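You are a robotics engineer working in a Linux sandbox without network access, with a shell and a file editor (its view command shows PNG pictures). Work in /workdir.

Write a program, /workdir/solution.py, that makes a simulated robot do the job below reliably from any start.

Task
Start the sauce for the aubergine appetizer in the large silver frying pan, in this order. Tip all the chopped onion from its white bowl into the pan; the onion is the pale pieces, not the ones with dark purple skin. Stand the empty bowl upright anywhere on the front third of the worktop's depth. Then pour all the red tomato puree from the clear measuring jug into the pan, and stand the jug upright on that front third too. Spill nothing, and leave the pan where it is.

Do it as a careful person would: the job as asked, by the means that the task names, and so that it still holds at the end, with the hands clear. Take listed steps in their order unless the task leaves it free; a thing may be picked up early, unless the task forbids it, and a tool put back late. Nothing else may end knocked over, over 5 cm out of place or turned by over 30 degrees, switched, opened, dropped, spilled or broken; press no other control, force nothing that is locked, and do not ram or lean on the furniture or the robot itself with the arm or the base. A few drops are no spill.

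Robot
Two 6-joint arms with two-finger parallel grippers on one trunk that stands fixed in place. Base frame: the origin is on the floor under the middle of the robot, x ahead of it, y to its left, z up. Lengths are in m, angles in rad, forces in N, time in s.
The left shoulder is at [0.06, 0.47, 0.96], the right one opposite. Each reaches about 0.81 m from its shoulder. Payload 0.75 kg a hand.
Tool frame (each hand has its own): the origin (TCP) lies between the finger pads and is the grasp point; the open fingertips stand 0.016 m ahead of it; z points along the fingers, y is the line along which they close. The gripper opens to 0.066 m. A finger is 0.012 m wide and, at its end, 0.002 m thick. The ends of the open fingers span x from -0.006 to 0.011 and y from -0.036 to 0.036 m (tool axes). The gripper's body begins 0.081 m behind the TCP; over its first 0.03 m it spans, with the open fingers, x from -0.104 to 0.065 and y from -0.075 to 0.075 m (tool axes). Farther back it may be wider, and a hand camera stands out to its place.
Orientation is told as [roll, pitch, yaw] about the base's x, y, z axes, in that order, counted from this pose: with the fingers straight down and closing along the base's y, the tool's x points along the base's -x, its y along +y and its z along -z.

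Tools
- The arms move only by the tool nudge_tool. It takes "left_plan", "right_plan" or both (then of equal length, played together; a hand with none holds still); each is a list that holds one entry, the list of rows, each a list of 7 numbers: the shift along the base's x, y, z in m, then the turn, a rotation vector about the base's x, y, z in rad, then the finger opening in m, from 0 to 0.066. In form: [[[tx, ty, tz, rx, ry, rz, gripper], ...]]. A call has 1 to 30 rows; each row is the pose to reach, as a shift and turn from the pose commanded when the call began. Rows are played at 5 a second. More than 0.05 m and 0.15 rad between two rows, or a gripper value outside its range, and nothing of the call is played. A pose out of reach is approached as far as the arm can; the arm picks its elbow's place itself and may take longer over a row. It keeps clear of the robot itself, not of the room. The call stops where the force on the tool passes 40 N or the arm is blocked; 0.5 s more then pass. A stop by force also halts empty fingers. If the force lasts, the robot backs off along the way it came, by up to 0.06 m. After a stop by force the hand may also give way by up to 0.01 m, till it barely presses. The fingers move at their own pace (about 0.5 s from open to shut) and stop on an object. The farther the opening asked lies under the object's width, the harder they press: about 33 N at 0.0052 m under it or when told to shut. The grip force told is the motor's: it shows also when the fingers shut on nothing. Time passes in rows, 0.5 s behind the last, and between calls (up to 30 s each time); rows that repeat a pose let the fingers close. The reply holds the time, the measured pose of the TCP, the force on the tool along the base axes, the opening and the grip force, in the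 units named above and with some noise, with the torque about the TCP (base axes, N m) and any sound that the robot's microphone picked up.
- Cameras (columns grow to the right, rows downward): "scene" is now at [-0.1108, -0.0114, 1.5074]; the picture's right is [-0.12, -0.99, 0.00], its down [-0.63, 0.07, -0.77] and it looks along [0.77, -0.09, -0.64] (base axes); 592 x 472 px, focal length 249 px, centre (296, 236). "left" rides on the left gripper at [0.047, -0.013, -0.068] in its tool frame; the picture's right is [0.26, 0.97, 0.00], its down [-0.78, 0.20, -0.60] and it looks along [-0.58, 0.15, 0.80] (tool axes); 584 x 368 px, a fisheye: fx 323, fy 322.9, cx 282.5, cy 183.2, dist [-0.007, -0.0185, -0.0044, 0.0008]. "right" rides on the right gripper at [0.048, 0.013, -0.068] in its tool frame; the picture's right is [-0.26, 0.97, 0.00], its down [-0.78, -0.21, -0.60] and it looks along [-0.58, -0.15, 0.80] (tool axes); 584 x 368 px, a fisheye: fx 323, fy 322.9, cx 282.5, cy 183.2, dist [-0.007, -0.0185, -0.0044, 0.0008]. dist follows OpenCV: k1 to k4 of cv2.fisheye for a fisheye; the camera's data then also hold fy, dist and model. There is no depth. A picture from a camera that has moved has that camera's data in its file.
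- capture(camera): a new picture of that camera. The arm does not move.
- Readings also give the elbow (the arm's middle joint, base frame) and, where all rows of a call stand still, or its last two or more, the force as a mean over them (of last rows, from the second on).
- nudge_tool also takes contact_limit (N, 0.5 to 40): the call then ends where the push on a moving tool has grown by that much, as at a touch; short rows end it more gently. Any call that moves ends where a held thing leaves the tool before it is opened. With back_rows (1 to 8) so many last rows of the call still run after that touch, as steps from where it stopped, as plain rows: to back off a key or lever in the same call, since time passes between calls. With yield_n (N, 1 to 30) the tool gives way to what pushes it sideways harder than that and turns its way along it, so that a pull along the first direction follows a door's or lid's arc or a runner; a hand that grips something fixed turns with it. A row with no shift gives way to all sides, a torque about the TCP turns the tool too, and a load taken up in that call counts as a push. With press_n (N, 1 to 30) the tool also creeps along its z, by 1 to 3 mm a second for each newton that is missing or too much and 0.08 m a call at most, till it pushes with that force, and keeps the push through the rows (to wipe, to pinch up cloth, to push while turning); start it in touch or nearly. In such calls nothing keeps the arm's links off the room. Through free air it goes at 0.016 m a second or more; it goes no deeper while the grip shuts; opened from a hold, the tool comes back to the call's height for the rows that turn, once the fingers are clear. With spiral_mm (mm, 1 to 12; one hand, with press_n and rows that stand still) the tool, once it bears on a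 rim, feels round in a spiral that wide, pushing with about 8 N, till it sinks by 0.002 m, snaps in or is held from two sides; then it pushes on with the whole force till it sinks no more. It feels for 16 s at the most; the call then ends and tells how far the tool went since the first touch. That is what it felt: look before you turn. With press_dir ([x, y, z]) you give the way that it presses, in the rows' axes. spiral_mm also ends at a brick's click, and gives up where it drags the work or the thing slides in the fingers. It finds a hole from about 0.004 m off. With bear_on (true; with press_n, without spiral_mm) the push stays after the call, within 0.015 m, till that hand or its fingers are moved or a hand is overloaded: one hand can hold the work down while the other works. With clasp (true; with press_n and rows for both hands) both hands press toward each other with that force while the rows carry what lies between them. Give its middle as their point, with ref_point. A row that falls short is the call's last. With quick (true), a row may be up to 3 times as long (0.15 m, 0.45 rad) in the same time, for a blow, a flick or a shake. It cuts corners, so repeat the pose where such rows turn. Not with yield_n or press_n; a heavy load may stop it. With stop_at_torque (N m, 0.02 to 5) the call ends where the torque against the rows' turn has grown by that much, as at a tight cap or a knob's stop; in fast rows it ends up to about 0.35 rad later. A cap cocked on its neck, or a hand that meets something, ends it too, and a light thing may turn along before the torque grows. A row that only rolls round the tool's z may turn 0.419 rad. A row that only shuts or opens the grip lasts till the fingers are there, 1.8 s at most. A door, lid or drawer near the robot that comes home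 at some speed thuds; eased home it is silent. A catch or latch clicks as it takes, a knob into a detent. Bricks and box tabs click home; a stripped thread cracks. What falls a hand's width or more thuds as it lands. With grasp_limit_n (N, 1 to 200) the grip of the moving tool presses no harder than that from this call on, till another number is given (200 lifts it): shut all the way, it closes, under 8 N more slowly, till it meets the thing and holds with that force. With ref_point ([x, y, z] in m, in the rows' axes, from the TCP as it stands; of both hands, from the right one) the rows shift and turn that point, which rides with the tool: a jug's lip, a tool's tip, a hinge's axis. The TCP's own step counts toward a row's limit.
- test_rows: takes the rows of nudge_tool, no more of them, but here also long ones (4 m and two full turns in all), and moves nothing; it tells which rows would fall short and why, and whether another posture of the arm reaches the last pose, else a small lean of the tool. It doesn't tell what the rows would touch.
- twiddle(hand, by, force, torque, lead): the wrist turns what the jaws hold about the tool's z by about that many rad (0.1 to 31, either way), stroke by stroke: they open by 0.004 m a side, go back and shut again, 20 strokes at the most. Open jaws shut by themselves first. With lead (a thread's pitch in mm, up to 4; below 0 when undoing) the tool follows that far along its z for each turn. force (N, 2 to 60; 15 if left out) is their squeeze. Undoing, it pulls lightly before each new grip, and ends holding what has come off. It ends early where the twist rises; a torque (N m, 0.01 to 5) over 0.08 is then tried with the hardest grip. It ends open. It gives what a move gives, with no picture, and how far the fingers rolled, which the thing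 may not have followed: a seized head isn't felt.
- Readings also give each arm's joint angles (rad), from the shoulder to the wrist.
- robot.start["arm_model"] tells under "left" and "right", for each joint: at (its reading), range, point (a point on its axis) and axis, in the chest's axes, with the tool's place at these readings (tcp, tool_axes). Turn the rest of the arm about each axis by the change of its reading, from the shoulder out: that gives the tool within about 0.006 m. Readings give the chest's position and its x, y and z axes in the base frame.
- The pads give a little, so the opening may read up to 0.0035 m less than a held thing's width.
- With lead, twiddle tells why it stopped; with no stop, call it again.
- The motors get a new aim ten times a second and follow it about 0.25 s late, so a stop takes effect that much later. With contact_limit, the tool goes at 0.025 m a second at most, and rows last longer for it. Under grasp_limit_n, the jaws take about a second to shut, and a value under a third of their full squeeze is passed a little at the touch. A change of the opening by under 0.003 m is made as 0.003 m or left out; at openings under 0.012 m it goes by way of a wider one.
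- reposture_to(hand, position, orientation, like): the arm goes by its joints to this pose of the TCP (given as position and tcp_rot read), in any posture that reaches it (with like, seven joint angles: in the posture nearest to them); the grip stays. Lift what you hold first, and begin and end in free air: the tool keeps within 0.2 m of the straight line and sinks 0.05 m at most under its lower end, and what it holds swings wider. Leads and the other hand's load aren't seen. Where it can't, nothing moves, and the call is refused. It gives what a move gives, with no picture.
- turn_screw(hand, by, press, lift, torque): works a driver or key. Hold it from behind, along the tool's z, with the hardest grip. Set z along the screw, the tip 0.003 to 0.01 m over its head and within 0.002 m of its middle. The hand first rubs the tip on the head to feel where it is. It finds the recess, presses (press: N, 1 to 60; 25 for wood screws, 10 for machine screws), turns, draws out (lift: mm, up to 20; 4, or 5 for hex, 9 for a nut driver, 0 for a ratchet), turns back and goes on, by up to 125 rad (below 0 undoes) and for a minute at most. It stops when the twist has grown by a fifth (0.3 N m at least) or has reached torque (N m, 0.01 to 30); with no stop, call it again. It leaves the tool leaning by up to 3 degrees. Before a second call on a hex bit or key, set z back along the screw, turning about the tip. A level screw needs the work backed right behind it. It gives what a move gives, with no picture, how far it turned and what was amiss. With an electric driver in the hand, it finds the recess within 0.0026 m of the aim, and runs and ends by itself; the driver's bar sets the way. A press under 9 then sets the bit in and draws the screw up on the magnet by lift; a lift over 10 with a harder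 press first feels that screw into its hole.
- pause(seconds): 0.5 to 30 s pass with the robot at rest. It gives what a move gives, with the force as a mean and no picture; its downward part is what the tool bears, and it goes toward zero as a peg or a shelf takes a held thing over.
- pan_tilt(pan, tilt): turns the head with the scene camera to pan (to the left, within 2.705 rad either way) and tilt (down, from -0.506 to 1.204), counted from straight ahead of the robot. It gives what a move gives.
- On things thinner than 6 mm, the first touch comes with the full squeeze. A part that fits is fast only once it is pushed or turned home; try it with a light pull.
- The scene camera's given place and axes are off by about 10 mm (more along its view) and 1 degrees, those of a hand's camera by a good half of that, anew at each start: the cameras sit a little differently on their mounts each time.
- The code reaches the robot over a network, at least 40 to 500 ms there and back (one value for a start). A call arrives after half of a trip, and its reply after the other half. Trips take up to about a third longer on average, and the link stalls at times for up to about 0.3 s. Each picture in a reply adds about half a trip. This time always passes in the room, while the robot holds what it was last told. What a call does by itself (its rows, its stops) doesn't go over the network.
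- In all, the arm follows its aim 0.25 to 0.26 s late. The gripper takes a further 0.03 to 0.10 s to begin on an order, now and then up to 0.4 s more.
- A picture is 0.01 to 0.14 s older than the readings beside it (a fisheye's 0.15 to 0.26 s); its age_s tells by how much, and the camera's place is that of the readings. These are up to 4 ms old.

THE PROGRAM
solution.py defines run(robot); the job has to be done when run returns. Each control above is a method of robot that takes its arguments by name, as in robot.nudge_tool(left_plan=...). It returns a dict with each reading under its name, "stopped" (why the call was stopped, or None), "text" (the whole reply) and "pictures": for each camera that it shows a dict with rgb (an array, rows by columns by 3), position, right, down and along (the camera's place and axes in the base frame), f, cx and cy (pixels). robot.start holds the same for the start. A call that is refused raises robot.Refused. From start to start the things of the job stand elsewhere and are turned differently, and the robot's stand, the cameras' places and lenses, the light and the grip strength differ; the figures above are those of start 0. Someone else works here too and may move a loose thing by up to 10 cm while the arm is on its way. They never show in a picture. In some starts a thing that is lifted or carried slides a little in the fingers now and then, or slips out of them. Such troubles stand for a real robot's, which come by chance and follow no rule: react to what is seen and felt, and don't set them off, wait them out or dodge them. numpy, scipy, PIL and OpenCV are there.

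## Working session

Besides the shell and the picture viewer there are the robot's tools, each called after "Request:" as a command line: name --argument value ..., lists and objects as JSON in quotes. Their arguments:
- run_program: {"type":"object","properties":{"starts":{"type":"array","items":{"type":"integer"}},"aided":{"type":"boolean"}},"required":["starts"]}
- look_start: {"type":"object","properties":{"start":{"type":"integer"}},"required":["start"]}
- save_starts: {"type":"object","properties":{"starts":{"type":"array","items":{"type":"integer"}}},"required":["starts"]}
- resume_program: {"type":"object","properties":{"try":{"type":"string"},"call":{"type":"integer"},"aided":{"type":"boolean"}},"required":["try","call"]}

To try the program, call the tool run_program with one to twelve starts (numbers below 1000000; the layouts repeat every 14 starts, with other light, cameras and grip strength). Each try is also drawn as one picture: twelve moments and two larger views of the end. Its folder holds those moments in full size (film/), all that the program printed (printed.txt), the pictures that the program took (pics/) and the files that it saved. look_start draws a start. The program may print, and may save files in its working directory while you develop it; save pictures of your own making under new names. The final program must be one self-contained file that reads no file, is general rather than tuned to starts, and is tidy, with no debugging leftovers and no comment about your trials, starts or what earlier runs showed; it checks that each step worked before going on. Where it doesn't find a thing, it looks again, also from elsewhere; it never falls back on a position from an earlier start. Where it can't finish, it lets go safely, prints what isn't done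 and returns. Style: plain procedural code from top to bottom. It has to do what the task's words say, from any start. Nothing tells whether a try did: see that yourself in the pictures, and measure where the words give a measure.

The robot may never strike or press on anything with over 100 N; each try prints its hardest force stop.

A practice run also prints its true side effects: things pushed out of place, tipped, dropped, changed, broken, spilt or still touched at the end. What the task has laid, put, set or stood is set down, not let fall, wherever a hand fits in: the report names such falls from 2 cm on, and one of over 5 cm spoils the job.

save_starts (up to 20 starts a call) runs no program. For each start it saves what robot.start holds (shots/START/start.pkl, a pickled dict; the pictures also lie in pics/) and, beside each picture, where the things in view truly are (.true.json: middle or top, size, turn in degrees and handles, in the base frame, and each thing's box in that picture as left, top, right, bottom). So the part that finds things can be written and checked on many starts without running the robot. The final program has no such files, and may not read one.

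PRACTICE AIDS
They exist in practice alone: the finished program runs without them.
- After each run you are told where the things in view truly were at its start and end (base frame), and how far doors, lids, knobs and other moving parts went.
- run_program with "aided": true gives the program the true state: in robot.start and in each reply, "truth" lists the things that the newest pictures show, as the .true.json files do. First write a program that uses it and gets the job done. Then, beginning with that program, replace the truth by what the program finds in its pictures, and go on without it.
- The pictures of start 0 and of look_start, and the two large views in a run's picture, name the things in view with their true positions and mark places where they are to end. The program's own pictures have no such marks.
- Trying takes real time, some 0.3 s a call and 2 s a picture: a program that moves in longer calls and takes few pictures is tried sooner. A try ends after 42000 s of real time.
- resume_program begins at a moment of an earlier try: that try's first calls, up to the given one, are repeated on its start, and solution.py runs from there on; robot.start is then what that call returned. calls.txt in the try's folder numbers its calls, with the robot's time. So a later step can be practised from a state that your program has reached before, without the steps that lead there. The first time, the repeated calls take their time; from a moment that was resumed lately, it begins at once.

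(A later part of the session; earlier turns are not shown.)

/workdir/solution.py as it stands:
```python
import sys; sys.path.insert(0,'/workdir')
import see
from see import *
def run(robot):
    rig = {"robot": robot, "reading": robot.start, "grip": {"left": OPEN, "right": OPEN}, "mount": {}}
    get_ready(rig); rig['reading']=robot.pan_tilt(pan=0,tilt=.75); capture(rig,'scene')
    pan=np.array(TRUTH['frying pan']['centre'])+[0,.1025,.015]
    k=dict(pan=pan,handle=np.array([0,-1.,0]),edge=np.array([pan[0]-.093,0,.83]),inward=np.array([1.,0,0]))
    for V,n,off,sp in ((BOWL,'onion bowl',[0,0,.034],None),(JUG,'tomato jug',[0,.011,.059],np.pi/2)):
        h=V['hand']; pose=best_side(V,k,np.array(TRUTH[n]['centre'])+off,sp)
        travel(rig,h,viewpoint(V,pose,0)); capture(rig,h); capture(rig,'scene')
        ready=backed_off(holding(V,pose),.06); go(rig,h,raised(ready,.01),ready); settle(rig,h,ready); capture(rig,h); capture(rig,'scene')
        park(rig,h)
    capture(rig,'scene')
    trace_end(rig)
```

Request:
run_program --starts '[28,29,30,31,32,33,34,35,36,37,38,39]' --aided true

```text
start 28: the program ran to its end; ended at 47 s after 24 calls; force stops 0; side effects: none; picture: runs/011_start28/film.png
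truly, at the start (base frame, m): onion bowl middle [0.574, 0.279, 0.895], turned 169.0 degrees; frying pan middle [0.55, -0.103, 0.905], turned -90.0 degrees; tomato jug middle [0.615, -0.282, 0.92], turned -90.0 degrees; aubergine bowl middle [0.58, 0.8, 0.903], turned -90.0 degrees
truly, at the end (base frame, m): onion bowl middle [0.574, 0.279, 0.895], turned 169.0 degrees; frying pan middle [0.55, -0.103, 0.905], turned -90.0 degrees; tomato jug middle [0.615, -0.282, 0.92], turned -90.0 degrees; oven temperature knob middle [0.432, -0.607, 0.811], turned to 0.0 degrees (shut 0.0, open 250.0); oven mode knob middle [0.432, -0.722, 0.811], turned to 0.0 degrees (shut 0.0, open 120.0); aubergine bowl middle [0.58, 0.8, 0.903], turned -90.0 degrees
truly, parts that move: oven temperature knob turns from 0 (shut) to 250 (open) degrees: 0 at the start, 0 to 0 on the way, 0 at the end; oven mode knob turns from 0 (shut) to 120 (open) degrees: 0 at the start, 0 to 0 on the way, 0 at the end; kitchen scale tare button slides from 0 (shut) to 2 (open) mm: -0 at the start, -0 to -0 on the way, -0 at the end; top narrow drawer slides from 0 (shut) to 380 (open) mm: 0 at the start, 0 to 0 on the way, 0 at the end; second narrow drawer slides from 0 (shut) to 380 (open) mm: 0 at the start, 0 to 0 on the way, 0 at the end

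start 29: the program ran to its end; ended at 43 s after 23 calls; force stops 0; side effects: none; picture: runs/011_start29/film.png
truly, at the start (base frame, m): onion bowl middle [0.556, 0.276, 0.895], turned 27.0 degrees; frying pan middle [0.5, -0.103, 0.905], turned -90.0 degrees; worktop top [0.532, 0.264, 0.86], turned -90.0 degrees; tomato jug middle [0.565, -0.282, 0.92], turned -90.0 degrees
truly, at the end (base frame, m): onion bowl middle [0.556, 0.276, 0.895], turned 27.0 degrees; frying pan middle [0.5, -0.103, 0.905], turned -90.0 degrees; worktop top [0.532, 0.264, 0.86], turned -90.0 degrees; tomato jug middle [0.565, -0.282, 0.92], turned -90.0 degrees; oven temperature knob middle [0.382, -0.607, 0.811], turned to 0.0 degrees (shut 0.0, open 250.0); aubergine bowl middle [0.53, 0.8, 0.903], turned -90.0 degrees; oven mode knob middle [0.382, -0.722, 0.811], turned to 0.0 degrees (shut 0.0, open 120.0)
truly, parts that move: oven temperature knob turns from 0 (shut) to 250 (open) degrees: 0 at the start, 0 to 0 on the way, 0 at the end; oven mode knob turns from 0 (shut) to 120 (open) degrees: 0 at the start, 0 to 0 on the way, 0 at the end; kitchen scale tare button slides from 0 (shut) to 2 (open) mm: -0 at the start, -0 to -0 on the way, -0 at the end; top narrow drawer slides from 0 (shut) to 380 (open) mm: 0 at the start, 0 to 0 on the way, 0 at the end; second narrow drawer slides from 0 (shut) to 380 (open) mm: 0 at the start, 0 to 0 on the way, 0 at the end

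start 30: the program ran to its end; ended at 42 s after 23 calls; force stops 0; side effects: none; picture: runs/011_start30/film.png
truly, at the start (base frame, m): onion bowl middle [0.459, 0.237, 0.895], turned 153.0 degrees; frying pan middle [0.45, -0.153, 0.905], turned -90.0 degrees; worktop top [0.482, 0.214, 0.86], turned -90.0 degrees; tomato jug middle [0.515, -0.332, 0.92], turned -90.0 degrees
truly, at the end (base frame, m): onion bowl middle [0.459, 0.237, 0.895], turned 153.0 degrees; frying pan middle [0.45, -0.153, 0.905], turned -90.0 degrees; worktop top [0.482, 0.214, 0.86], turned -90.0 degrees; tomato jug middle [0.515, -0.332, 0.92], turned -90.0 degrees; aubergine bowl middle [0.48, 0.75, 0.903], turned -90.0 degrees; oven temperature knob middle [0.332, -0.657, 0.811], turned to 0.0 degrees (shut 0.0, open 250.0); oven mode knob middle [0.332, -0.772, 0.811], turned to 0.0 degrees (shut 0.0, open 120.0); aubergine middle [0.685, 0.649, 0.923], turned -98.0 degrees; garlic bulb middle [0.69, 0.49, 0.908], turned -90.0 degrees
truly, parts that move: oven temperature knob turns from 0 (shut) to 250 (open) degrees: 0 at the start, 0 to 0 on the way, 0 at the end; oven mode knob turns from 0 (shut) to 120 (open) degrees: 0 at the start, 0 to 0 on the way, 0 at the end; kitchen scale tare button slides from 0 (shut) to 2 (open) mm: -0 at the start, -0 to -0 on the way, -0 at the end; top narrow drawer slides from 0 (shut) to 380 (open) mm: 0 at the start, 0 to 0 on the way, 0 at the end; second narrow drawer slides from 0 (shut) to 380 (open) mm: 0 at the start, 0 to 0 on the way, 0 at the end

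start 31: the program ran to its end; ended at 39 s after 24 calls; force stops 0; side effects: none; picture: runs/011_start31/film.png
truly, at the start (base frame, m): onion bowl middle [0.567, 0.223, 0.895], turned 7.0 degrees; frying pan middle [0.5, -0.153, 0.905], turned -90.0 degrees; worktop top [0.532, 0.214, 0.86], turned -90.0 degrees; tomato jug middle [0.565, -0.332, 0.92], turned -90.0 degrees
truly, at the end (base frame, m): onion bowl middle [0.567, 0.223, 0.895], turned 7.0 degrees; frying pan middle [0.5, -0.153, 0.905], turned -90.0 degrees; worktop top [0.532, 0.214, 0.86], turned -90.0 degrees; tomato jug middle [0.565, -0.332, 0.92], turned -90.0 degrees; aubergine bowl middle [0.53, 0.75, 0.903], turned -90.0 degrees; oven temperature knob middle [0.382, -0.657, 0.811], turned to 0.0 degrees (shut 0.0, open 250.0); oven mode knob middle [0.382, -0.772, 0.811], turned to 0.0 degrees (shut 0.0, open 120.0)
truly, parts that move: oven temperature knob turns from 0 (shut) to 250 (open) degrees: 0 at the start, 0 to 0 on the way, 0 at the end; oven mode knob turns from 0 (shut) to 120 (open) degrees: 0 at the start, 0 to 0 on the way, 0 at the end; kitchen scale tare button slides from 0 (shut) to 2 (open) mm: -0 at the start, -0 to -0 on the way, -0 at the end; top narrow drawer slides from 0 (shut) to 380 (open) mm: 0 at the start, 0 to 0 on the way, 0 at the end; second narrow drawer slides from 0 (shut) to 380 (open) mm: 0 at the start, 0 to 0 on the way, 0 at the end

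start 32: the program ran to its end; ended at 47 s after 24 calls; force stops 0; side effects: none; picture: runs/011_start32/film.png
truly, at the start (base frame, m): onion bowl middle [0.514, 0.268, 0.895], turned -41.0 degrees; frying pan middle [0.5, -0.103, 0.905], turned -90.0 degrees; tomato jug middle [0.565, -0.282, 0.92], turned -90.0 degrees
truly, at the end (base frame, m): onion bowl middle [0.514, 0.268, 0.895], turned -41.0 degrees; frying pan middle [0.5, -0.103, 0.905], turned -90.0 degrees; tomato jug middle [0.565, -0.282, 0.92], turned -90.0 degrees; oven temperature knob middle [0.382, -0.607, 0.811], turned to 0.0 degrees (shut 0.0, open 250.0); aubergine bowl middle [0.53, 0.8, 0.903], turned -90.0 degrees; oven mode knob middle [0.382, -0.722, 0.811], turned to 0.0 degrees (shut 0.0, open 120.0)
truly, parts that move: oven temperature knob turns from 0 (shut) to 250 (open) degrees: 0 at the start, 0 to 0 on the way, 0 at the end; oven mode knob turns from 0 (shut) to 120 (open) degrees: 0 at the start, 0 to 0 on the way, 0 at the end; kitchen scale tare button slides from 0 (shut) to 2 (open) mm: -0 at the start, -0 to -0 on the way, -0 at the end; top narrow drawer slides from 0 (shut) to 380 (open) mm: 0 at the start, 0 to 0 on the way, 0 at the end; second narrow drawer slides from 0 (shut) to 380 (open) mm: 0 at the start, 0 to 0 on the way, 0 at the end

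start 33: the program ran to its end; ended at 56 s after 27 calls; force stops 0; side effects: none; picture: runs/011_start33/film.png
truly, at the start (base frame, m): onion bowl middle [0.58, 0.273, 0.895], turned -71.0 degrees; frying pan middle [0.55, -0.103, 0.905], turned -90.0 degrees; tomato jug middle [0.615, -0.282, 0.92], turned -90.0 degrees
truly, at the end (base frame, m): onion bowl middle [0.58, 0.273, 0.895], turned -71.0 degrees; frying pan middle [0.55, -0.103, 0.905], turned -90.0 degrees; worktop top [0.582, 0.264, 0.86], turned -90.0 degrees; tomato jug middle [0.615, -0.282, 0.92], turned -90.0 degrees; oven temperature knob middle [0.432, -0.607, 0.811], turned to 0.0 degrees (shut 0.0, open 250.0); oven mode knob middle [0.432, -0.722, 0.811], turned to 0.0 degrees (shut 0.0, open 120.0); aubergine bowl middle [0.58, 0.8, 0.903], turned -90.0 degrees
truly, parts that move: oven temperature knob turns from 0 (shut) to 250 (open) degrees: 0 at the start, 0 to 0 on the way, 0 at the end; oven mode knob turns from 0 (shut) to 120 (open) degrees: 0 at the start, 0 to 0 on the way, 0 at the end; kitchen scale tare button slides from 0 (shut) to 2 (open) mm: -0 at the start, -0 to -0 on the way, -0 at the end; top narrow drawer slides from 0 (shut) to 380 (open) mm: 0 at the start, 0 to 0 on the way, 0 at the end; second narrow drawer slides from 0 (shut) to 380 (open) mm: 0 at the start, 0 to 0 on the way, 0 at the end

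start 34: the program ran to its end; ended at 42 s after 27 calls; force stops 0; side effects: none; picture: runs/011_start34/film.png
truly, at the start (base frame, m): onion bowl middle [0.556, 0.26, 0.895], turned -172.0 degrees; frying pan middle [0.5, -0.103, 0.905], turned -90.0 degrees; worktop top [0.532, 0.264, 0.86], turned -90.0 degrees; tomato jug middle [0.565, -0.282, 0.92], turned -90.0 degrees
truly, at the end (base frame, m): onion bowl middle [0.556, 0.26, 0.895], turned -172.0 degrees; frying pan middle [0.5, -0.103, 0.905], turned -90.0 degrees; worktop top [0.532, 0.264, 0.86], turned -90.0 degrees; tomato jug middle [0.576, -0.297, 0.92], turned -79.0 degrees; oven temperature knob middle [0.382, -0.607, 0.811], turned to 0.0 degrees (shut 0.0, open 250.0); oven mode knob middle [0.382, -0.722, 0.811], turned to 0.0 degrees (shut 0.0, open 120.0); aubergine bowl middle [0.53, 0.8, 0.903], turned -90.0 degrees
truly, parts that move: oven temperature knob turns from 0 (shut) to 250 (open) degrees: 0 at the start, 0 to 0 on the way, 0 at the end; oven mode knob turns from 0 (shut) to 120 (open) degrees: 0 at the start, 0 to 0 on the way, 0 at the end; kitchen scale tare button slides from 0 (shut) to 2 (open) mm: -0 at the start, -0 to -0 on the way, -0 at the end; top narrow drawer slides from 0 (shut) to 380 (open) mm: 0 at the start, 0 to 0 on the way, 0 at the end; second narrow drawer slides from 0 (shut) to 380 (open) mm: 0 at the start, 0 to 0 on the way, 0 at the end

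start 35: the program ran to its end; ended at 40 s after 25 calls; force stops 0; side effects: none; picture: runs/011_start35/film.png
truly, at the start (base frame, m): onion bowl middle [0.618, 0.218, 0.895], turned 3.0 degrees; frying pan middle [0.55, -0.153, 0.905], turned -90.0 degrees; worktop top [0.582, 0.214, 0.86], turned -90.0 degrees; tomato jug middle [0.615, -0.332, 0.92], turned -90.0 degrees; aubergine bowl middle [0.58, 0.75, 0.903], turned -90.0 degrees
truly, at the end (base frame, m): onion bowl middle [0.618, 0.218, 0.895], turned 3.0 degrees; frying pan middle [0.55, -0.153, 0.905], turned -90.0 degrees; worktop top [0.582, 0.214, 0.86], turned -90.0 degrees; tomato jug middle [0.615, -0.332, 0.92], turned -90.0 degrees; oven temperature knob middle [0.432, -0.657, 0.811], turned to 0.0 degrees (shut 0.0, open 250.0); aubergine bowl middle [0.58, 0.75, 0.903], turned -90.0 degrees; oven mode knob middle [0.432, -0.772, 0.811], turned to 0.0 degrees (shut 0.0, open 120.0)
truly, parts that move: oven temperature knob turns from 0 (shut) to 250 (open) degrees: 0 at the start, 0 to 0 on the way, 0 at the end; oven mode knob turns from 0 (shut) to 120 (open) degrees: 0 at the start, 0 to 0 on the way, 0 at the end; kitchen scale tare button slides from 0 (shut) to 2 (open) mm: -0 at the start, -0 to -0 on the way, -0 at the end; top narrow drawer slides from 0 (shut) to 380 (open) mm: 0 at the start, 0 to 0 on the way, 0 at the end; second narrow drawer slides from 0 (shut) to 380 (open) mm: 0 at the start, 0 to 0 on the way, 0 at the end

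start 36: the program ran to its end; ended at 41 s after 25 calls; force stops 0; side effects: none; picture: runs/011_start36/film.png
truly, at the start (base frame, m): onion bowl middle [0.501, 0.284, 0.895], turned 111.0 degrees; frying pan middle [0.45, -0.103, 0.905], turned -90.0 degrees; worktop top [0.482, 0.264, 0.86], turned -90.0 degrees; tomato jug middle [0.515, -0.282, 0.92], turned -90.0 degrees
truly, at the end (base frame, m): onion bowl middle [0.501, 0.284, 0.895], turned 111.0 degrees; frying pan middle [0.45, -0.103, 0.905], turned -90.0 degrees; worktop top [0.482, 0.264, 0.86], turned -90.0 degrees; tomato jug middle [0.515, -0.282, 0.92], turned -90.0 degrees; oven temperature knob middle [0.332, -0.607, 0.811], turned to 0.0 degrees (shut 0.0, open 250.0); aubergine bowl middle [0.48, 0.8, 0.903], turned -90.0 degrees; oven mode knob middle [0.332, -0.722, 0.811], turned to 0.0 degrees (shut 0.0, open 120.0); garlic bulb middle [0.69, 0.54, 0.908], turned -90.0 degrees; aubergine middle [0.685, 0.699, 0.923], turned -98.0 degrees
truly, parts that move: oven temperature knob turns from 0 (shut) to 250 (open) degrees: 0 at the start, 0 to 0 on the way, 0 at the end; oven mode knob turns from 0 (shut) to 120 (open) degrees: 0 at the start, 0 to 0 on the way, 0 at the end; kitchen scale tare button slides from 0 (shut) to 2 (open) mm: -0 at the start, -0 to -0 on the way, -0 at the end; top narrow drawer slides from 0 (shut) to 380 (open) mm: 0 at the start, 0 to 0 on the way, 0 at the end; second narrow drawer slides from 0 (shut) to 380 (open) mm: 0 at the start, 0 to 0 on the way, 0 at the end

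start 37: the program ran to its end; ended at 38 s after 25 calls; force stops 0; side effects: none; picture: runs/011_start37/film.png
truly, at the start (base frame, m): onion bowl middle [0.462, 0.236, 0.895], turned 75.0 degrees; frying pan middle [0.45, -0.153, 0.905], turned -90.0 degrees; worktop top [0.482, 0.214, 0.86], turned -90.0 degrees; tomato jug middle [0.515, -0.332, 0.92], turned -90.0 degrees; aubergine bowl middle [0.48, 0.75, 0.903], turned -90.0 degrees
truly, at the end (base frame, m): onion bowl middle [0.462, 0.236, 0.895], turned 75.0 degrees; frying pan middle [0.45, -0.153, 0.905], turned -90.0 degrees; worktop top [0.482, 0.214, 0.86], turned -90.0 degrees; tomato jug middle [0.515, -0.332, 0.92], turned -90.0 degrees; aubergine bowl middle [0.48, 0.75, 0.903], turned -90.0 degrees; oven temperature knob middle [0.332, -0.657, 0.811], turned to 0.0 degrees (shut 0.0, open 250.0); garlic bulb middle [0.69, 0.49, 0.908], turned -90.0 degrees; aubergine middle [0.685, 0.649, 0.923], turned -98.0 degrees; oven mode knob middle [0.332, -0.772, 0.811], turned to 0.0 degrees (shut 0.0, open 120.0); tablespoon middle [0.65, -0.5, 0.869], turned 0.0 degrees
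truly, parts that move: oven temperature knob turns from 0 (shut) to 250 (open) degrees: 0 at the start, 0 to 0 on the way, 0 at the end; oven mode knob turns from 0 (shut) to 120 (open) degrees: 0 at the start, 0 to 0 on the way, 0 at the end; kitchen scale tare button slides from 0 (shut) to 2 (open) mm: -0 at the start, -0 to -0 on the way, -0 at the end; top narrow drawer slides from 0 (shut) to 380 (open) mm: 0 at the start, 0 to 0 on the way, 0 at the end; second narrow drawer slides from 0 (shut) to 380 (open) mm: 0 at the start, 0 to 0 on the way, 0 at the end

start 38: the program ran to its end; ended at 40 s after 24 calls; force stops 0; side effects: none; picture: runs/011_start38/film.png
truly, at the start (base frame, m): onion bowl middle [0.489, 0.282, 0.895], turned -104.0 degrees; frying pan middle [0.45, -0.103, 0.905], turned -90.0 degrees; worktop top [0.482, 0.264, 0.86], turned -90.0 degrees; tomato jug middle [0.515, -0.282, 0.92], turned -90.0 degrees
truly, at the end (base frame, m): onion bowl middle [0.489, 0.282, 0.895], turned -104.0 degrees; frying pan middle [0.45, -0.103, 0.905], turned -90.0 degrees; tomato jug middle [0.515, -0.282, 0.92], turned -90.0 degrees; oven temperature knob middle [0.332, -0.607, 0.811], turned to 0.0 degrees (shut 0.0, open 250.0); aubergine bowl middle [0.48, 0.8, 0.903], turned -90.0 degrees; oven mode knob middle [0.332, -0.722, 0.811], turned to 0.0 degrees (shut 0.0, open 120.0); garlic bulb middle [0.69, 0.54, 0.908], turned -90.0 degrees; aubergine middle [0.685, 0.699, 0.923], turned -98.0 degrees
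truly, parts that move: oven temperature knob turns from 0 (shut) to 250 (open) degrees: 0 at the start, 0 to 0 on the way, 0 at the end; oven mode knob turns from 0 (shut) to 120 (open) degrees: 0 at the start, 0 to 0 on the way, 0 at the end; kitchen scale tare button slides from 0 (shut) to 2 (open) mm: -0 at the start, -0 to -0 on the way, -0 at the end; top narrow drawer slides from 0 (shut) to 380 (open) mm: 0 at the start, 0 to 0 on the way, 0 at the end; second narrow drawer slides from 0 (shut) to 380 (open) mm: 0 at the start, 0 to 0 on the way, 0 at the end

start 39: the program ran to its end; ended at 45 s after 29 calls; force stops 0; side effects: none; picture: runs/011_start39/film.png
truly, at the start (base frame, m): onion bowl middle [0.565, 0.27, 0.895], turned 95.0 degrees; frying pan middle [0.5, -0.103, 0.905], turned -90.0 degrees; worktop top [0.532, 0.264, 0.86], turned -90.0 degrees; tomato jug middle [0.565, -0.282, 0.92], turned -90.0 degrees
truly, at the end (base frame, m): onion bowl middle [0.565, 0.27, 0.895], turned 95.0 degrees; frying pan middle [0.5, -0.103, 0.905], turned -90.0 degrees; worktop top [0.532, 0.264, 0.86], turned -90.0 degrees; tomato jug middle [0.565, -0.282, 0.92], turned -90.0 degrees; oven temperature knob middle [0.382, -0.607, 0.811], turned to 0.0 degrees (shut 0.0, open 250.0); aubergine bowl middle [0.53, 0.8, 0.903], turned -90.0 degrees; oven mode knob middle [0.382, -0.722, 0.811], turned to 0.0 degrees (shut 0.0, open 120.0)
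truly, parts that move: oven temperature knob turns from 0 (shut) to 250 (open) degrees: 0 at the start, 0 to 0 on the way, 0 at the end; oven mode knob turns from 0 (shut) to 120 (open) degrees: 0 at the start, 0 to 0 on the way, 0 at the end; front left ring knob turns from 270 (shut) to 0 (open) degrees: 270 at the start, 270 to 270 on the way, 270 at the end; kitchen scale tare button slides from 0 (shut) to 2 (open) mm: -0 at the start, -0 to -0 on the way, -0 at the end; top narrow drawer slides from 0 (shut) to 380 (open) mm: 0 at the start, 0 to 0 on the way, 0 at the end; second narrow drawer slides from 0 (shut) to 380 (open) mm: 0 at the start, 0 to 0 on the way, 0 at the end
```

```bash
cd /workdir && ls && cat build.sh && cat parts/1_head.py parts/0_trace.py parts/2_see.py
```

```text
__pycache__
build.sh
cam.py
dev.py
exp1.py
exp2.py
fingers.py
fitshape.py
kin.py
mont.py
ortho.py
parts
pics
plan0.py
plan1.py
runs
see.py
shots
show.sh
solution.py
start0
t1.py
t10.py
t11.py
t12.py
t2.py
t3.py
t4.py
t5.py
t6.py
t7.py
t8.py
t9.py
v
vis.py
#!/bin/bash
cd /workdir; cat parts/1_head.py parts/0_trace.py parts/2_see.py parts/3_plan.py parts/4_move.py parts/5_job.py > solution.py; cp solution.py see.py
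"""Tip the onion into the frying pan, then pour the tomato puree into it.

The head camera finds the things, a hand camera fits the rim of each vessel, and each vessel is
tipped about its lip along a path that is checked against a model of the arm.
A pose is a pair (position, rotation matrix) in the base frame. A vessel's own frame lies in the
middle of its rim with z up; the jug's x points to its spout.
"""
import cv2
import numpy as np
from scipy.ndimage import gaussian_filter1d, map_coordinates
from scipy.optimize import least_squares
from scipy.spatial.transform import Rotation

UP = np.array([0.0, 0.0, 1.0])
FINGERS_DOWN = np.diag([-1.0, 1.0, -1.0])
OPEN = 0.066

WORKTOP_HEIGHT = 0.86
WORKTOP_THICKNESS = 0.03
FRONT_THIRD = 0.25
PAN_RADIUS, PAN_HEIGHT = 0.1445, 0.06
PAN_HANDLE_END, PAN_HANDLE_HEIGHT = 0.35, 0.091
CLEARANCE = 0.025
LIP_HEIGHT = 0.015
TRAVEL_HEIGHT = 1.06
EASY = 0.6
HEAD_DIRECTIONS = ((0.0, 0.75), (0.25, 0.7), (-0.25, 0.7), (0.0, 0.5), (0.5, 0.8), (-0.5, 0.8))

SHOULDER = {"left": np.array([0.06, 0.47, 0.96]), "right": np.array([0.06, -0.47, 0.96])}
UPPER_ARM, FOREARM, HAND_LENGTH, ELBOW_OFFSET = 0.306, 0.3, 0.2, 0.197
JOINT_LOW = np.array([-3.05, -1.81, 0.03, -3.05, -1.83, -3.05])
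JOINT_HIGH = np.array([3.05, 1.22, 3.10, 3.05, 2.19, 3.05])
FINGERTIP = np.array([[0.013, 0.0412, -0.009], [0.0065, 0.034, 0.016],
                      [-0.0021, 0.033, 0.016], [-0.0079, 0.033, -0.009]])
HAND_HULL = np.array([[x, y, z] for xs, ys, zs in (
    ((-0.03, 0.03), (-0.075, 0, 0.075), (-0.081, -0.111)),
    ((-0.112, -0.065), (-0.025, 0.025), (-0.1, -0.145)),
    ((0.056,), (-0.02, 0.02), (-0.062,)),
    ((-0.04, 0.04), (-0.04, 0.04), (-0.16, -0.22))) for x in xs for y in ys for z in zs])


class Unfinished(Exception):
    """The job can't be carried on."""


# ---------------------------------------------------------------- geometry

def turn(vector):
    return Rotation.from_rotvec(vector).as_matrix()


def yaw(angle):
    return turn(np.multiply.outer(angle, UP))


def pitch(angle):
    return turn(np.multiply.outer(angle, [0.0, 1.0, 0.0]))


def swing(start, end):
    """The rotation vector that takes one frame to another."""
    return Rotation.from_matrix(end @ start.T).as_rotvec()


def heading(vector):
    return np.arctan2(vector[1], vector[0])


def wrapped(angle):
    return (angle + np.pi) % (2 * np.pi) - np.pi


def level(angle):
    return np.array([np.cos(angle), np.sin(angle), 0.0])


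def pointing(azimuth, dip):
    """Tool rotation with the fingers along an azimuth, dipped below the level, closing level."""
    return yaw(azimuth) @ pitch(dip - np.pi / 2) @ FINGERS_DOWN


def levelling(rotation):
    """The smallest turn that sets this frame's z upright."""
    axis = np.cross(rotation[:, 2], UP)
    return turn(axis * np.arccos(np.clip(rotation[2, 2], -1, 1)) / (np.linalg.norm(axis) + 1e-12))


def between(poses, step=0.03, step_turn=0.12):
    """The way through these poses, cut into steps."""
    way = [poses[0]]
    for (p0, r0), (p1, r1) in zip(poses[:-1], poses[1:]):
        whole = swing(r0, r1)
        count = int(max(np.linalg.norm(p1 - p0) / step, np.linalg.norm(whole) / step_turn) + 0.999) or 1
        shares = np.arange(1, count + 1)[:, None] / count
        way += zip(p0 + shares * (p1 - p0), turn(shares * whole) @ r0)
    return way


def ease_of_reach(hand, poses):
    """Least room to full stretch, joint ends and a straight wrist; below 0 the arm can't follow."""
    points, frames = np.array([p for p, _ in poses]), np.array([r for _, r in poses])
    wrist = points - HAND_LENGTH * frames[:, :, 2] - SHOULDER[hand]
    distance = np.linalg.norm(wrist, axis=1)
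    span = np.clip(distance, 0.05, UPPER_ARM + FOREARM - 1e-4)
    waist = np.arctan2(wrist[:, 1], wrist[:, 0])
    lean = np.arctan2(np.hypot(wrist[:, 0], wrist[:, 1]), wrist[:, 2])
    upper = lean - np.arccos((UPPER_ARM ** 2 + span ** 2 - FOREARM ** 2) / (2 * UPPER_ARM * span))
    fore = lean + np.arccos((FOREARM ** 2 + span ** 2 - UPPER_ARM ** 2) / (2 * FOREARM * span))
    tool = (yaw(waist) @ pitch(fore)).transpose(0, 2, 1) @ frames
    joints = np.c_[waist, upper - ELBOW_OFFSET, fore - upper + ELBOW_OFFSET,
                   np.unwrap(np.arctan2(tool[:, 1, 2], tool[:, 0, 2])),
                   np.arccos(np.clip(tool[:, 2, 2], -1, 1)),
                   np.unwrap(np.arctan2(tool[:, 2, 1], -tool[:, 2, 0]))]
    return min((UPPER_ARM + FOREARM - distance.max()) / 0.04,
               np.minimum(joints - JOINT_LOW, JOINT_HIGH - joints).min() / 0.25,
               (joints[:, 4].min() - 0.1) / 0.3)


# ---------------------------------------------------------------- the two vessels

ROUND = np.linspace(-np.pi, np.pi, 120, endpoint=False)
CIRCLE = np.c_[np.cos(ROUND), np.sin(ROUND), 0 * ROUND]
DISC = np.vstack([CIRCLE * np.sqrt(share) for share in np.linspace(0.02, 1, 25)])
SPOUT = np.exp(-(ROUND / 0.36) ** 2)[:, None]

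BOWL = {
    "name": "bowl", "hand": "left", "height": 0.068, "radius": 0.0766, "lip": 0.0766,
    "mark": "green", "rim": CIRCLE * (0.0766 - 0.0026 * np.cos(4 * ROUND))[:, None], "symmetry": 4,
    "body": np.vstack([CIRCLE[::8] * r - UP * d for r, d in ((0.079, 0), (0.063, 0.04), (0.04, 0.068))]),
    "in sight": np.array([-0.055, 0, 0.13]),
    "grasp": (np.array([-0.0703, 0, -0.0125]), pitch(np.radians(-16)) @ pointing(np.pi / 2, np.pi / 4)),
    "opening": 0.04, "held width": (0.0012, 0.012), "carry": 0.09,
    "tilts": (0, 40, 125), "tilt rates": (25, 14), "rolls": (-30, -20, -40), "shakes": 2,
}
JUG = {
    "name": "jug", "hand": "right", "height": 0.119, "radius": 0.048, "lip": 0.059,
    "mark": "line", "rim": CIRCLE * (0.048 + 0.013 * SPOUT) - 0.004 * SPOUT * UP, "symmetry": 1,
    "body": np.vstack([CIRCLE[::8] * r - UP * d for r, d in ((0.059, 0), (0.046, 0.06), (0.042, 0.119))]),
    "in sight": np.array([-0.08, 0, 0.085]),
    "grasp": (np.array([-0.043, 0, -0.014]), pitch(np.radians(-3)) @ pointing(-np.pi / 2, np.pi / 4)),
    "opening": 0.034, "held width": (0.0012, 0.014), "carry": 0.125,
    "tilts": (0, 40, 95, 120), "tilt rates": (22, 5, 12), "rolls": (30, 20, 40), "shakes": 0,
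}


import pickle
COUNT = [0]
LOG = []
TRUTH = {}
OUT = []
def note(*a):
    if not OUT:
        OUT.append(open("trace.txt", "w", buffering=1) if "/runs/" in __import__("os").getcwd() else __import__("sys").stdout)
    print(*a, file=OUT[0])
def trace(*a, picture=None):
    note("   .", *[np.round(np.asarray(x, float), 3).tolist() if isinstance(x, (np.ndarray, float, np.floating)) else x for x in a])
    if picture is not None:
        view, rim, pose = picture
        im = view["rgb"].copy()
        for p in project(view, rim @ pose[1].T + pose[0]):
            if np.abs(p).max() < 2000:
                cv2.circle(im, (int(round(p[0])), int(round(p[1]))), 1, (255, 0, 255), -1)
        COUNT[0] += 1
        cv2.imwrite("fit%02d.png" % COUNT[0], im[..., ::-1])
def trace_move(rig, h, goal):
    r = rig["reading"]; p, R = tool_pose(rig, h)
    note("t%.1f" % r["clock"], h[0], p.round(3), "err", ((p - goal[0]) * 1000).round().astype(int), np.degrees(swing(goal[1], R)).round().astype(int), "F", np.round(r[h + "_contact_force"]).astype(int),
          "q", np.round(np.delete(r[h + "_joint angles"], 2), 1), "w", r[h + "_grip_width"], round(r[h + "_finger_force"]), r["stopped"] or "",
          *[l for l in r["text"].split("\n") if "sound" in l or "short" in l or "hear" in l])
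def trace_picture(rig, camera, reply):
    for t in reply.get("truth", []):
        TRUTH[t["name"]] = t
    LOG.append({"camera": camera, "picture": reply["pictures"][camera], "truth": dict(TRUTH), "grip": dict(rig["grip"]), "mount": dict(rig["mount"]),
                "reading": {k: v for k, v in rig["reading"].items() if k not in ("pictures", "truth", "arm_model")}})
def trace_truth(rig, vessel, middle, refresh=False):
    if "truth" not in rig["robot"].start:
        return
    if refresh:
        trace_picture(rig, "scene", rig["robot"].capture(camera="scene"))
    t = TRUTH["onion bowl" if vessel is BOWL else "tomato jug"]
    true = np.array(t["centre"]) + UP * vessel["height"] / 2
    if vessel is JUG:
        true -= 0.011 * level(np.radians(t["yaw"]))
    note("   TRUE", t["centre"], "yaw", t["yaw"], "tilt", t["tilt"], t["foot_top_z"], "" if middle is None else ("ERR", ((middle - true) * 1000).round().tolist()))
def trace_end(rig):
    pickle.dump(LOG, open("log.pkl", "wb"))


# ---------------------------------------------------------------- pictures

def read_picture(picture):
    """Add the camera's axes, brightness, greenness, redness and a mask of big dark things."""
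    view = dict(picture, position=np.array(picture["position"], float))
    view["axes"] = np.array([picture["right"], picture["down"], picture["along"]]).T
    rgb = cv2.GaussianBlur(picture["rgb"].astype(np.float32), (0, 0), 0.9)
    log = np.log(rgb + 6)
    view["light"] = np.log(rgb.mean(2) + 6)
    view["green"] = log[..., 1] - log[..., 0]
    view["dark"] = -0.2 * view["light"]
    view["blue"] = log[..., 2] - log[..., 1]
    view["red"] = (log[..., 0] - log[..., 1:].max(2) > 0.45).astype(np.float32)
    dark = (rgb.max(2) < 0.38 * np.percentile(rgb.max(2), 80)).astype(np.uint8)
    dark = cv2.morphologyEx(dark, cv2.MORPH_OPEN, np.ones((11, 11)))
    view["hidden"] = cv2.dilate(dark, np.ones((7, 7))).astype(np.float32)
    return view


def project(view, points):
    x, y, z = np.moveaxis((points - view["position"]) @ view["axes"], -1, 0)
    if view.get("model") == "fisheye":
        off = np.hypot(x, y) + 1e-12
        angle = np.arctan2(off, z)
        scale = angle * np.polyval([*view["dist"][::-1], 1], np.minimum(angle, 1.3) ** 2) / off
    else:
        scale = 1 / np.maximum(z, 1e-3)
    return np.stack([view["cx"] + view["f"] * scale * x, view["cy"] + view.get("fy", view["f"]) * scale * y], -1)


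def sample(image, pixels, outside=None):
    mode = {"mode": "nearest"} if outside is None else {"cval": outside}
    return map_coordinates(image, [pixels[..., 1], pixels[..., 0]], order=1, **mode)


def plane(middle, half_x, half_y, cell):
    """A level grid of points around this middle; x runs down its rows."""
    x, y = np.meshgrid(np.arange(-half_x, half_x, cell), np.arange(-half_y, half_y, cell), indexing="ij")
    return np.stack([x, y, 0 * x], -1) + middle


def ring_scores(view, grid, radius, mark):
    """For each grid point, how well the picture shows a level ring around it.

    A "green" ring is greener inside than outside, a "dark" one darker, a "line" ring is a thin dark line.
    """
    cell = grid[0, 1, 1] - grid[0, 0, 1]
    pixels = project(view, grid)
    shown = 1 - sample(view["hidden"], pixels, outside=1)
    half = int(radius / cell) + 6
    x, y = np.mgrid[-half:half + 1, -half:half + 1] * cell
    off = np.hypot(x, y) + 1e-9
    ring = np.exp(-((off - radius) / max(cell, 0.003)) ** 2)
    ring /= ring.sum()
    if mark == "line":
        light = sample(view["light"], pixels)
        lines = cv2.morphologyEx(light, cv2.MORPH_BLACKHAT, np.ones((2 * int(0.004 / cell) + 3,) * 2))
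        lines = np.clip(lines / 0.2, 0, 1) * shown
        return cv2.filter2D(lines, -1, ring) - cv2.GaussianBlur(lines, (0, 0), radius / cell)
    dx, dy = np.gradient(cv2.GaussianBlur(sample(view[mark], pixels), (0, 0), 0.003 / cell), cell)
    weight = shown / (np.hypot(dx, dy) + 3)
    return -cv2.filter2D(dx * weight, -1, ring * x / off) - cv2.filter2D(dy * weight, -1, ring * y / off)


def peaks(scores, grid, count, apart):
    """The best grid points with their scores, no two nearer than `apart`."""
    scores, found = scores.copy(), []
    for _ in range(count):
        at = np.unravel_index(scores.argmax(), scores.shape)
        found.append((grid[at], scores[at]))
        scores[np.linalg.norm(grid - grid[at], axis=-1) < apart] = -1
    return found


def seek_outline(view, outline, mark, reach):
    """Across each pixel of a closed outline, find the mark within reach.

    Gives the offsets' directions, the pixels found, which were found and which could be seen.
    """
    along = np.roll(outline, -1, 0) - np.roll(outline, 1, 0)
    along /= np.linalg.norm(along, axis=1, keepdims=True) + 1e-9
    outward = np.c_[along[:, 1], -along[:, 0]]
    outward *= np.sign(((outline - outline.mean(0)) * outward).sum())
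    offsets = np.arange(-reach - 4, reach + 4.1, 0.5)
    pixels = (outline[:, None, None] + outward[:, None, None] * offsets[:, None, None]
              + along[:, None, None] * np.arange(-2, 3)[:, None])
    if mark == "line":
        strength = gaussian_filter1d(sample(view["light"], pixels).mean(2), 2.5, order=2) / 0.002
    else:
        strength = -gaussian_filter1d(sample(view[mark], pixels).mean(2), 2, order=1) / 0.004
    hidden = sample(view["hidden"], pixels, outside=1).max(2) > 0
    strength[hidden | (np.abs(offsets) > reach)] = 0
    seen = ~hidden[:, len(offsets) // 2]
    return outward, outline + outward * offsets[strength.argmax(1), None], (strength.max(1) > 1) & seen, seen


def fit_rim(view, rim, mark, pose, slack, reaches):
    """Move a rim onto its mark in the picture; slack is the doubt in its three shifts and three turns.

    Gives the pose, the number of rim points that match and the number that could be seen.
    """
    def moved(change):
        return pose[0] + change[:3], turn(change[3:]) @ pose[1]

    def misses(change):
        middle, frame = moved(change)
        return ((project(view, rim @ frame.T + middle) - target) * outward).sum(1)[found]

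    def cost(change):
        miss = misses(change) / max(0.8, reach / 5)
        return np.r_[np.sign(miss) * np.sqrt(np.log1p(miss ** 2)), change / slack]

    change = np.zeros(6)
    for reach in reaches:
        middle, frame = moved(change)
        outward, target, found, seen = seek_outline(view, project(view, rim @ frame.T + middle), mark, reach)
        change = least_squares(cost, change, x_scale=slack, max_nfev=12).x
    return moved(change), int((np.abs(misses(change)) < 1.5).sum()), int(seen.sum())


def mount_offset(view, tool):
    """How far a hand camera sits off its told place (tool axes), judged by the open fingertips, or None."""
    light = np.log(cv2.GaussianBlur(np.minimum(view["rgb"].mean(2), 130), (0, 0), 0.7) + 15)
    fingers = np.array([FINGERTIP * [1, -1, 1], FINGERTIP]) @ tool[1].T + tool[0]
    offset = np.zeros(3)
    for reach, step in ((55, 1), (6, 0.5)):
        shifts = np.stack(np.meshgrid(*[np.arange(-reach, reach + 0.1, step)] * 2), -1).reshape(-1, 2)
        corners, weakest = [], 1
        for outline in project(view, fingers - tool[1] @ offset):
            contrast = []
            for a, b in zip(outline[:-1], outline[1:]):
                out = np.array([b[1] - a[1], a[0] - b[0]]) / np.linalg.norm(b - a)
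                out *= 1.5 * np.sign(out @ ((a + b) / 2 - outline.mean(0)))
                side = (a + np.linspace(0.1, 0.9, 8)[:, None] * (b - a))[:, None] + shifts
                contrast.append(np.clip(sample(light, side + out) - sample(light, side - out), -0.5, 1).mean(0))
            best = np.sum(contrast, 0).argmax()
            corners.append(outline[1] + shifts[best])
            weakest = min(weakest, *(side[best] for side in contrast))
        fit = least_squares(lambda e: (project(view, fingers[:, 1] - tool[1] @ e) - corners).ravel(), offset)
        offset = fit.x
    trace("tips", offset * 1000, fit.fun, weakest)
    return offset if np.abs(fit.fun).max() < 2 and weakest > 0.07 else None


# ---------------------------------------------------------------- finding things

def worktop_grid(height, cell=0.003):
    return plane(np.array([0.6, 0.1, WORKTOP_HEIGHT + height]), 0.42, 0.95, cell)


def find_front_edge(view):
    """The worktop's front edge as a point and the direction into the worktop, or None."""
    best = (0.3, None)
    for angle in np.radians(np.arange(-20, 21, 1)):
        grid = plane(np.zeros(3), 0.2, 0.4, 0.005) @ yaw(angle).T + [0.45, 0.1, WORKTOP_HEIGHT - WORKTOP_THICKNESS]
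        pixels = project(view, grid)
        step = np.median(np.subtract(*[sample(view["light"] + view["green"], pixels[rows])
                                       for rows in (np.s_[4:], np.s_[:-4])]), axis=1)
        step = gaussian_filter1d(step, 1)
        if step.max() > best[0]:
            best = (step.max(), (grid[step.argmax() + 2].mean(0), level(angle)))
    return best[1]


def find_pan(view, near=None):
    """The middle of the pan's rim, or None."""
    grid = worktop_grid(PAN_HEIGHT) if near is None else plane(near, 0.3, 0.3, 0.003)
    middle, _ = peaks(ring_scores(view, grid, PAN_RADIUS, "dark"), grid, 1, 0.1)[0]
    slack = np.array([0.01, 0.01, 0.004, 0.005, 0.005, 0.01])
    (middle, _), matching, seen = fit_rim(view, CIRCLE * PAN_RADIUS, "dark", (middle, np.eye(3)), slack, (4, 3))
    return middle if matching > max(40, 0.45 * seen) else None


def find_pan_handle(view, pan):
    """The direction of the dark bar that leads away from the pan."""
    def darkness(angle):
        bar = pan + (PAN_HANDLE_HEIGHT - PAN_HEIGHT - 0.01) * UP + np.outer(np.linspace(0.22, 0.33, 12), level(angle))
        side = 0.035 * level(angle + np.pi / 2)
        left, middle, right = (sample(view["light"], project(view, bar + k * side)) for k in (-1, 0, 1))
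        return np.clip(np.minimum(left, right) - middle, 0, 1.5).mean()

    return level(max(ROUND, key=darkness))


def filling(view, middle, frame=np.eye(3), radius=0.04, depth=0.035):
    """Brightness, greenness and blueness on a disc inside a bowl, each counted from the bowl's own rim."""
    disc = DISC * radius - depth * UP
    inside, rim = project(view, disc @ frame.T + middle), project(view, CIRCLE * 0.07 @ frame.T + middle)
    return [sample(view[layer], inside) - np.median(sample(view[layer], rim)) for layer in ("light", "green", "blue")]


def find_bowl(view):
    """The middle of the rim of the small bowl that holds pale pieces and no dark purple ones, or None."""
    grid = worktop_grid(BOWL["height"])
    for middle, score in peaks(ring_scores(view, grid, BOWL["radius"], "green"), grid, 5, 0.1):
        light, green, blue = filling(view, middle + [0.01, 0, 0], radius=0.03, depth=0.025)
        trace("bowl?", middle, score, np.median(light), light.std(), np.median(blue), np.percentile(green, 5), np.percentile(light, 5))
        pieces = np.median(blue) < -0.04 and light.std() > 0.05
        purple = np.mean((green < -0.12) & (light < -0.6)) > 0.03
        if score > 0.3 and pieces and not purple:
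            return spot_vessel(view, BOWL, middle)
    return None


def find_jug(view, kitchen):
    """The middle of the rim of the clear jug with red in it, or None."""
    grid = worktop_grid(JUG["height"])
    red = cv2.GaussianBlur(sample(view["red"], project(view, grid - 0.1 * UP)), (0, 0), 7)
    scores = np.minimum(red, 0.5) + 2 * ring_scores(view, grid, JUG["radius"], "line")
    depth = depth_of(kitchen, grid)
    scores[(red < 0.15) | (depth < 0.03) | (depth > 0.4) | (pan_distances(kitchen, grid)[0] < 0.18)] = 0
    middle, score = peaks(scores, grid, 1, 0.1)[0]
    trace("jug?", middle, score)
    return spot_vessel(view, JUG, middle) if score > 0.3 else None


def rings_near(view, vessel, near, within, count):
    """The likeliest middles of this vessel's rim within a distance of a point, with their scores."""
    grid = plane(near, within + 0.1, within + 0.1, 0.002)
    scores = ring_scores(view, grid, vessel["radius"], vessel["mark"])
    scores[np.linalg.norm(grid - near, axis=-1) > within] = -1
    return peaks(scores, grid, count, 0.03)


def spot_vessel(view, vessel, near, within=0.04):
    """The middle of a vessel's rim close to this point, as the head camera shows it, or None."""
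    middle, score = rings_near(view, vessel, near, within, 1)[0]
    slack = np.array([0.01, 0.01, 1e-4, 1e-3, 1e-3, 1e-3])
    pose, matching, seen = fit_rim(view, CIRCLE * vessel["radius"], vessel["mark"], (middle, np.eye(3)), slack, (3, 2))
    trace("spot", pose[0], score, matching, seen)
    return pose[0] if matching > max(40, 0.5 * seen) else None


def find_rim(view, vessel, near):
    """Search a hand camera's picture for a vessel's rim. Gives its pose as the camera is told to stand, or None."""
    def best(rim, poses, reaches):
        fits = [fit_rim(view, rim, vessel["mark"], pose, slack, reaches) for pose in poses]
        return max(fits, key=lambda fit: fit[1] * (fit[0][1][2, 2] > 0.98))

    slack = np.array([0.015, 0.015, 0.012, 0.07, 0.07, 0.2])
    rings = [ring for rise in (-0.012, 0, 0.012) for ring in rings_near(view, vessel, near + rise * UP, 0.07, 2)]
    rings = sorted(rings, key=lambda ring: -ring[1])[:4]
    middle, frame = best(CIRCLE * vessel["radius"], [(middle, np.eye(3)) for middle, _ in rings], (12, 8, 5))[0]
    angles = np.arange(0, 2 * np.pi / vessel["symmetry"], np.pi / 8)
    pose = best(vessel["rim"], [(middle, levelling(frame).T @ yaw(angle)) for angle in angles], (10, 5, 3))[0]
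    pose, matching, seen = best(vessel["rim"], [pose], (4, 3))
    trace("rim", pose[0], np.degrees(Rotation.from_matrix(pose[1]).as_euler("zyx"))[::-1], matching, seen, picture=(view, vessel["rim"], pose))
    return pose if matching > max(55, 0.75 * seen) and pose[1][2, 2] > 0.98 else None


def covered_share(view, vessel, pose):
    """How much of the vessel's inside a hand camera sees covered by onion or puree."""
    if vessel is JUG:
        floor = DISC * 0.04 - (vessel["height"] - 0.008) * UP
        return sample(view["red"], project(view, floor @ pose[1].T + pose[0])).mean()
    blue = cv2.GaussianBlur(view["blue"], (0, 0), 2)
    inside, rim = (sample(blue, project(view, points @ pose[1].T + pose[0])) for points in (DISC * 0.064, CIRCLE * 0.068))
    return np.mean(inside < np.median(rim) - 0.05)
```

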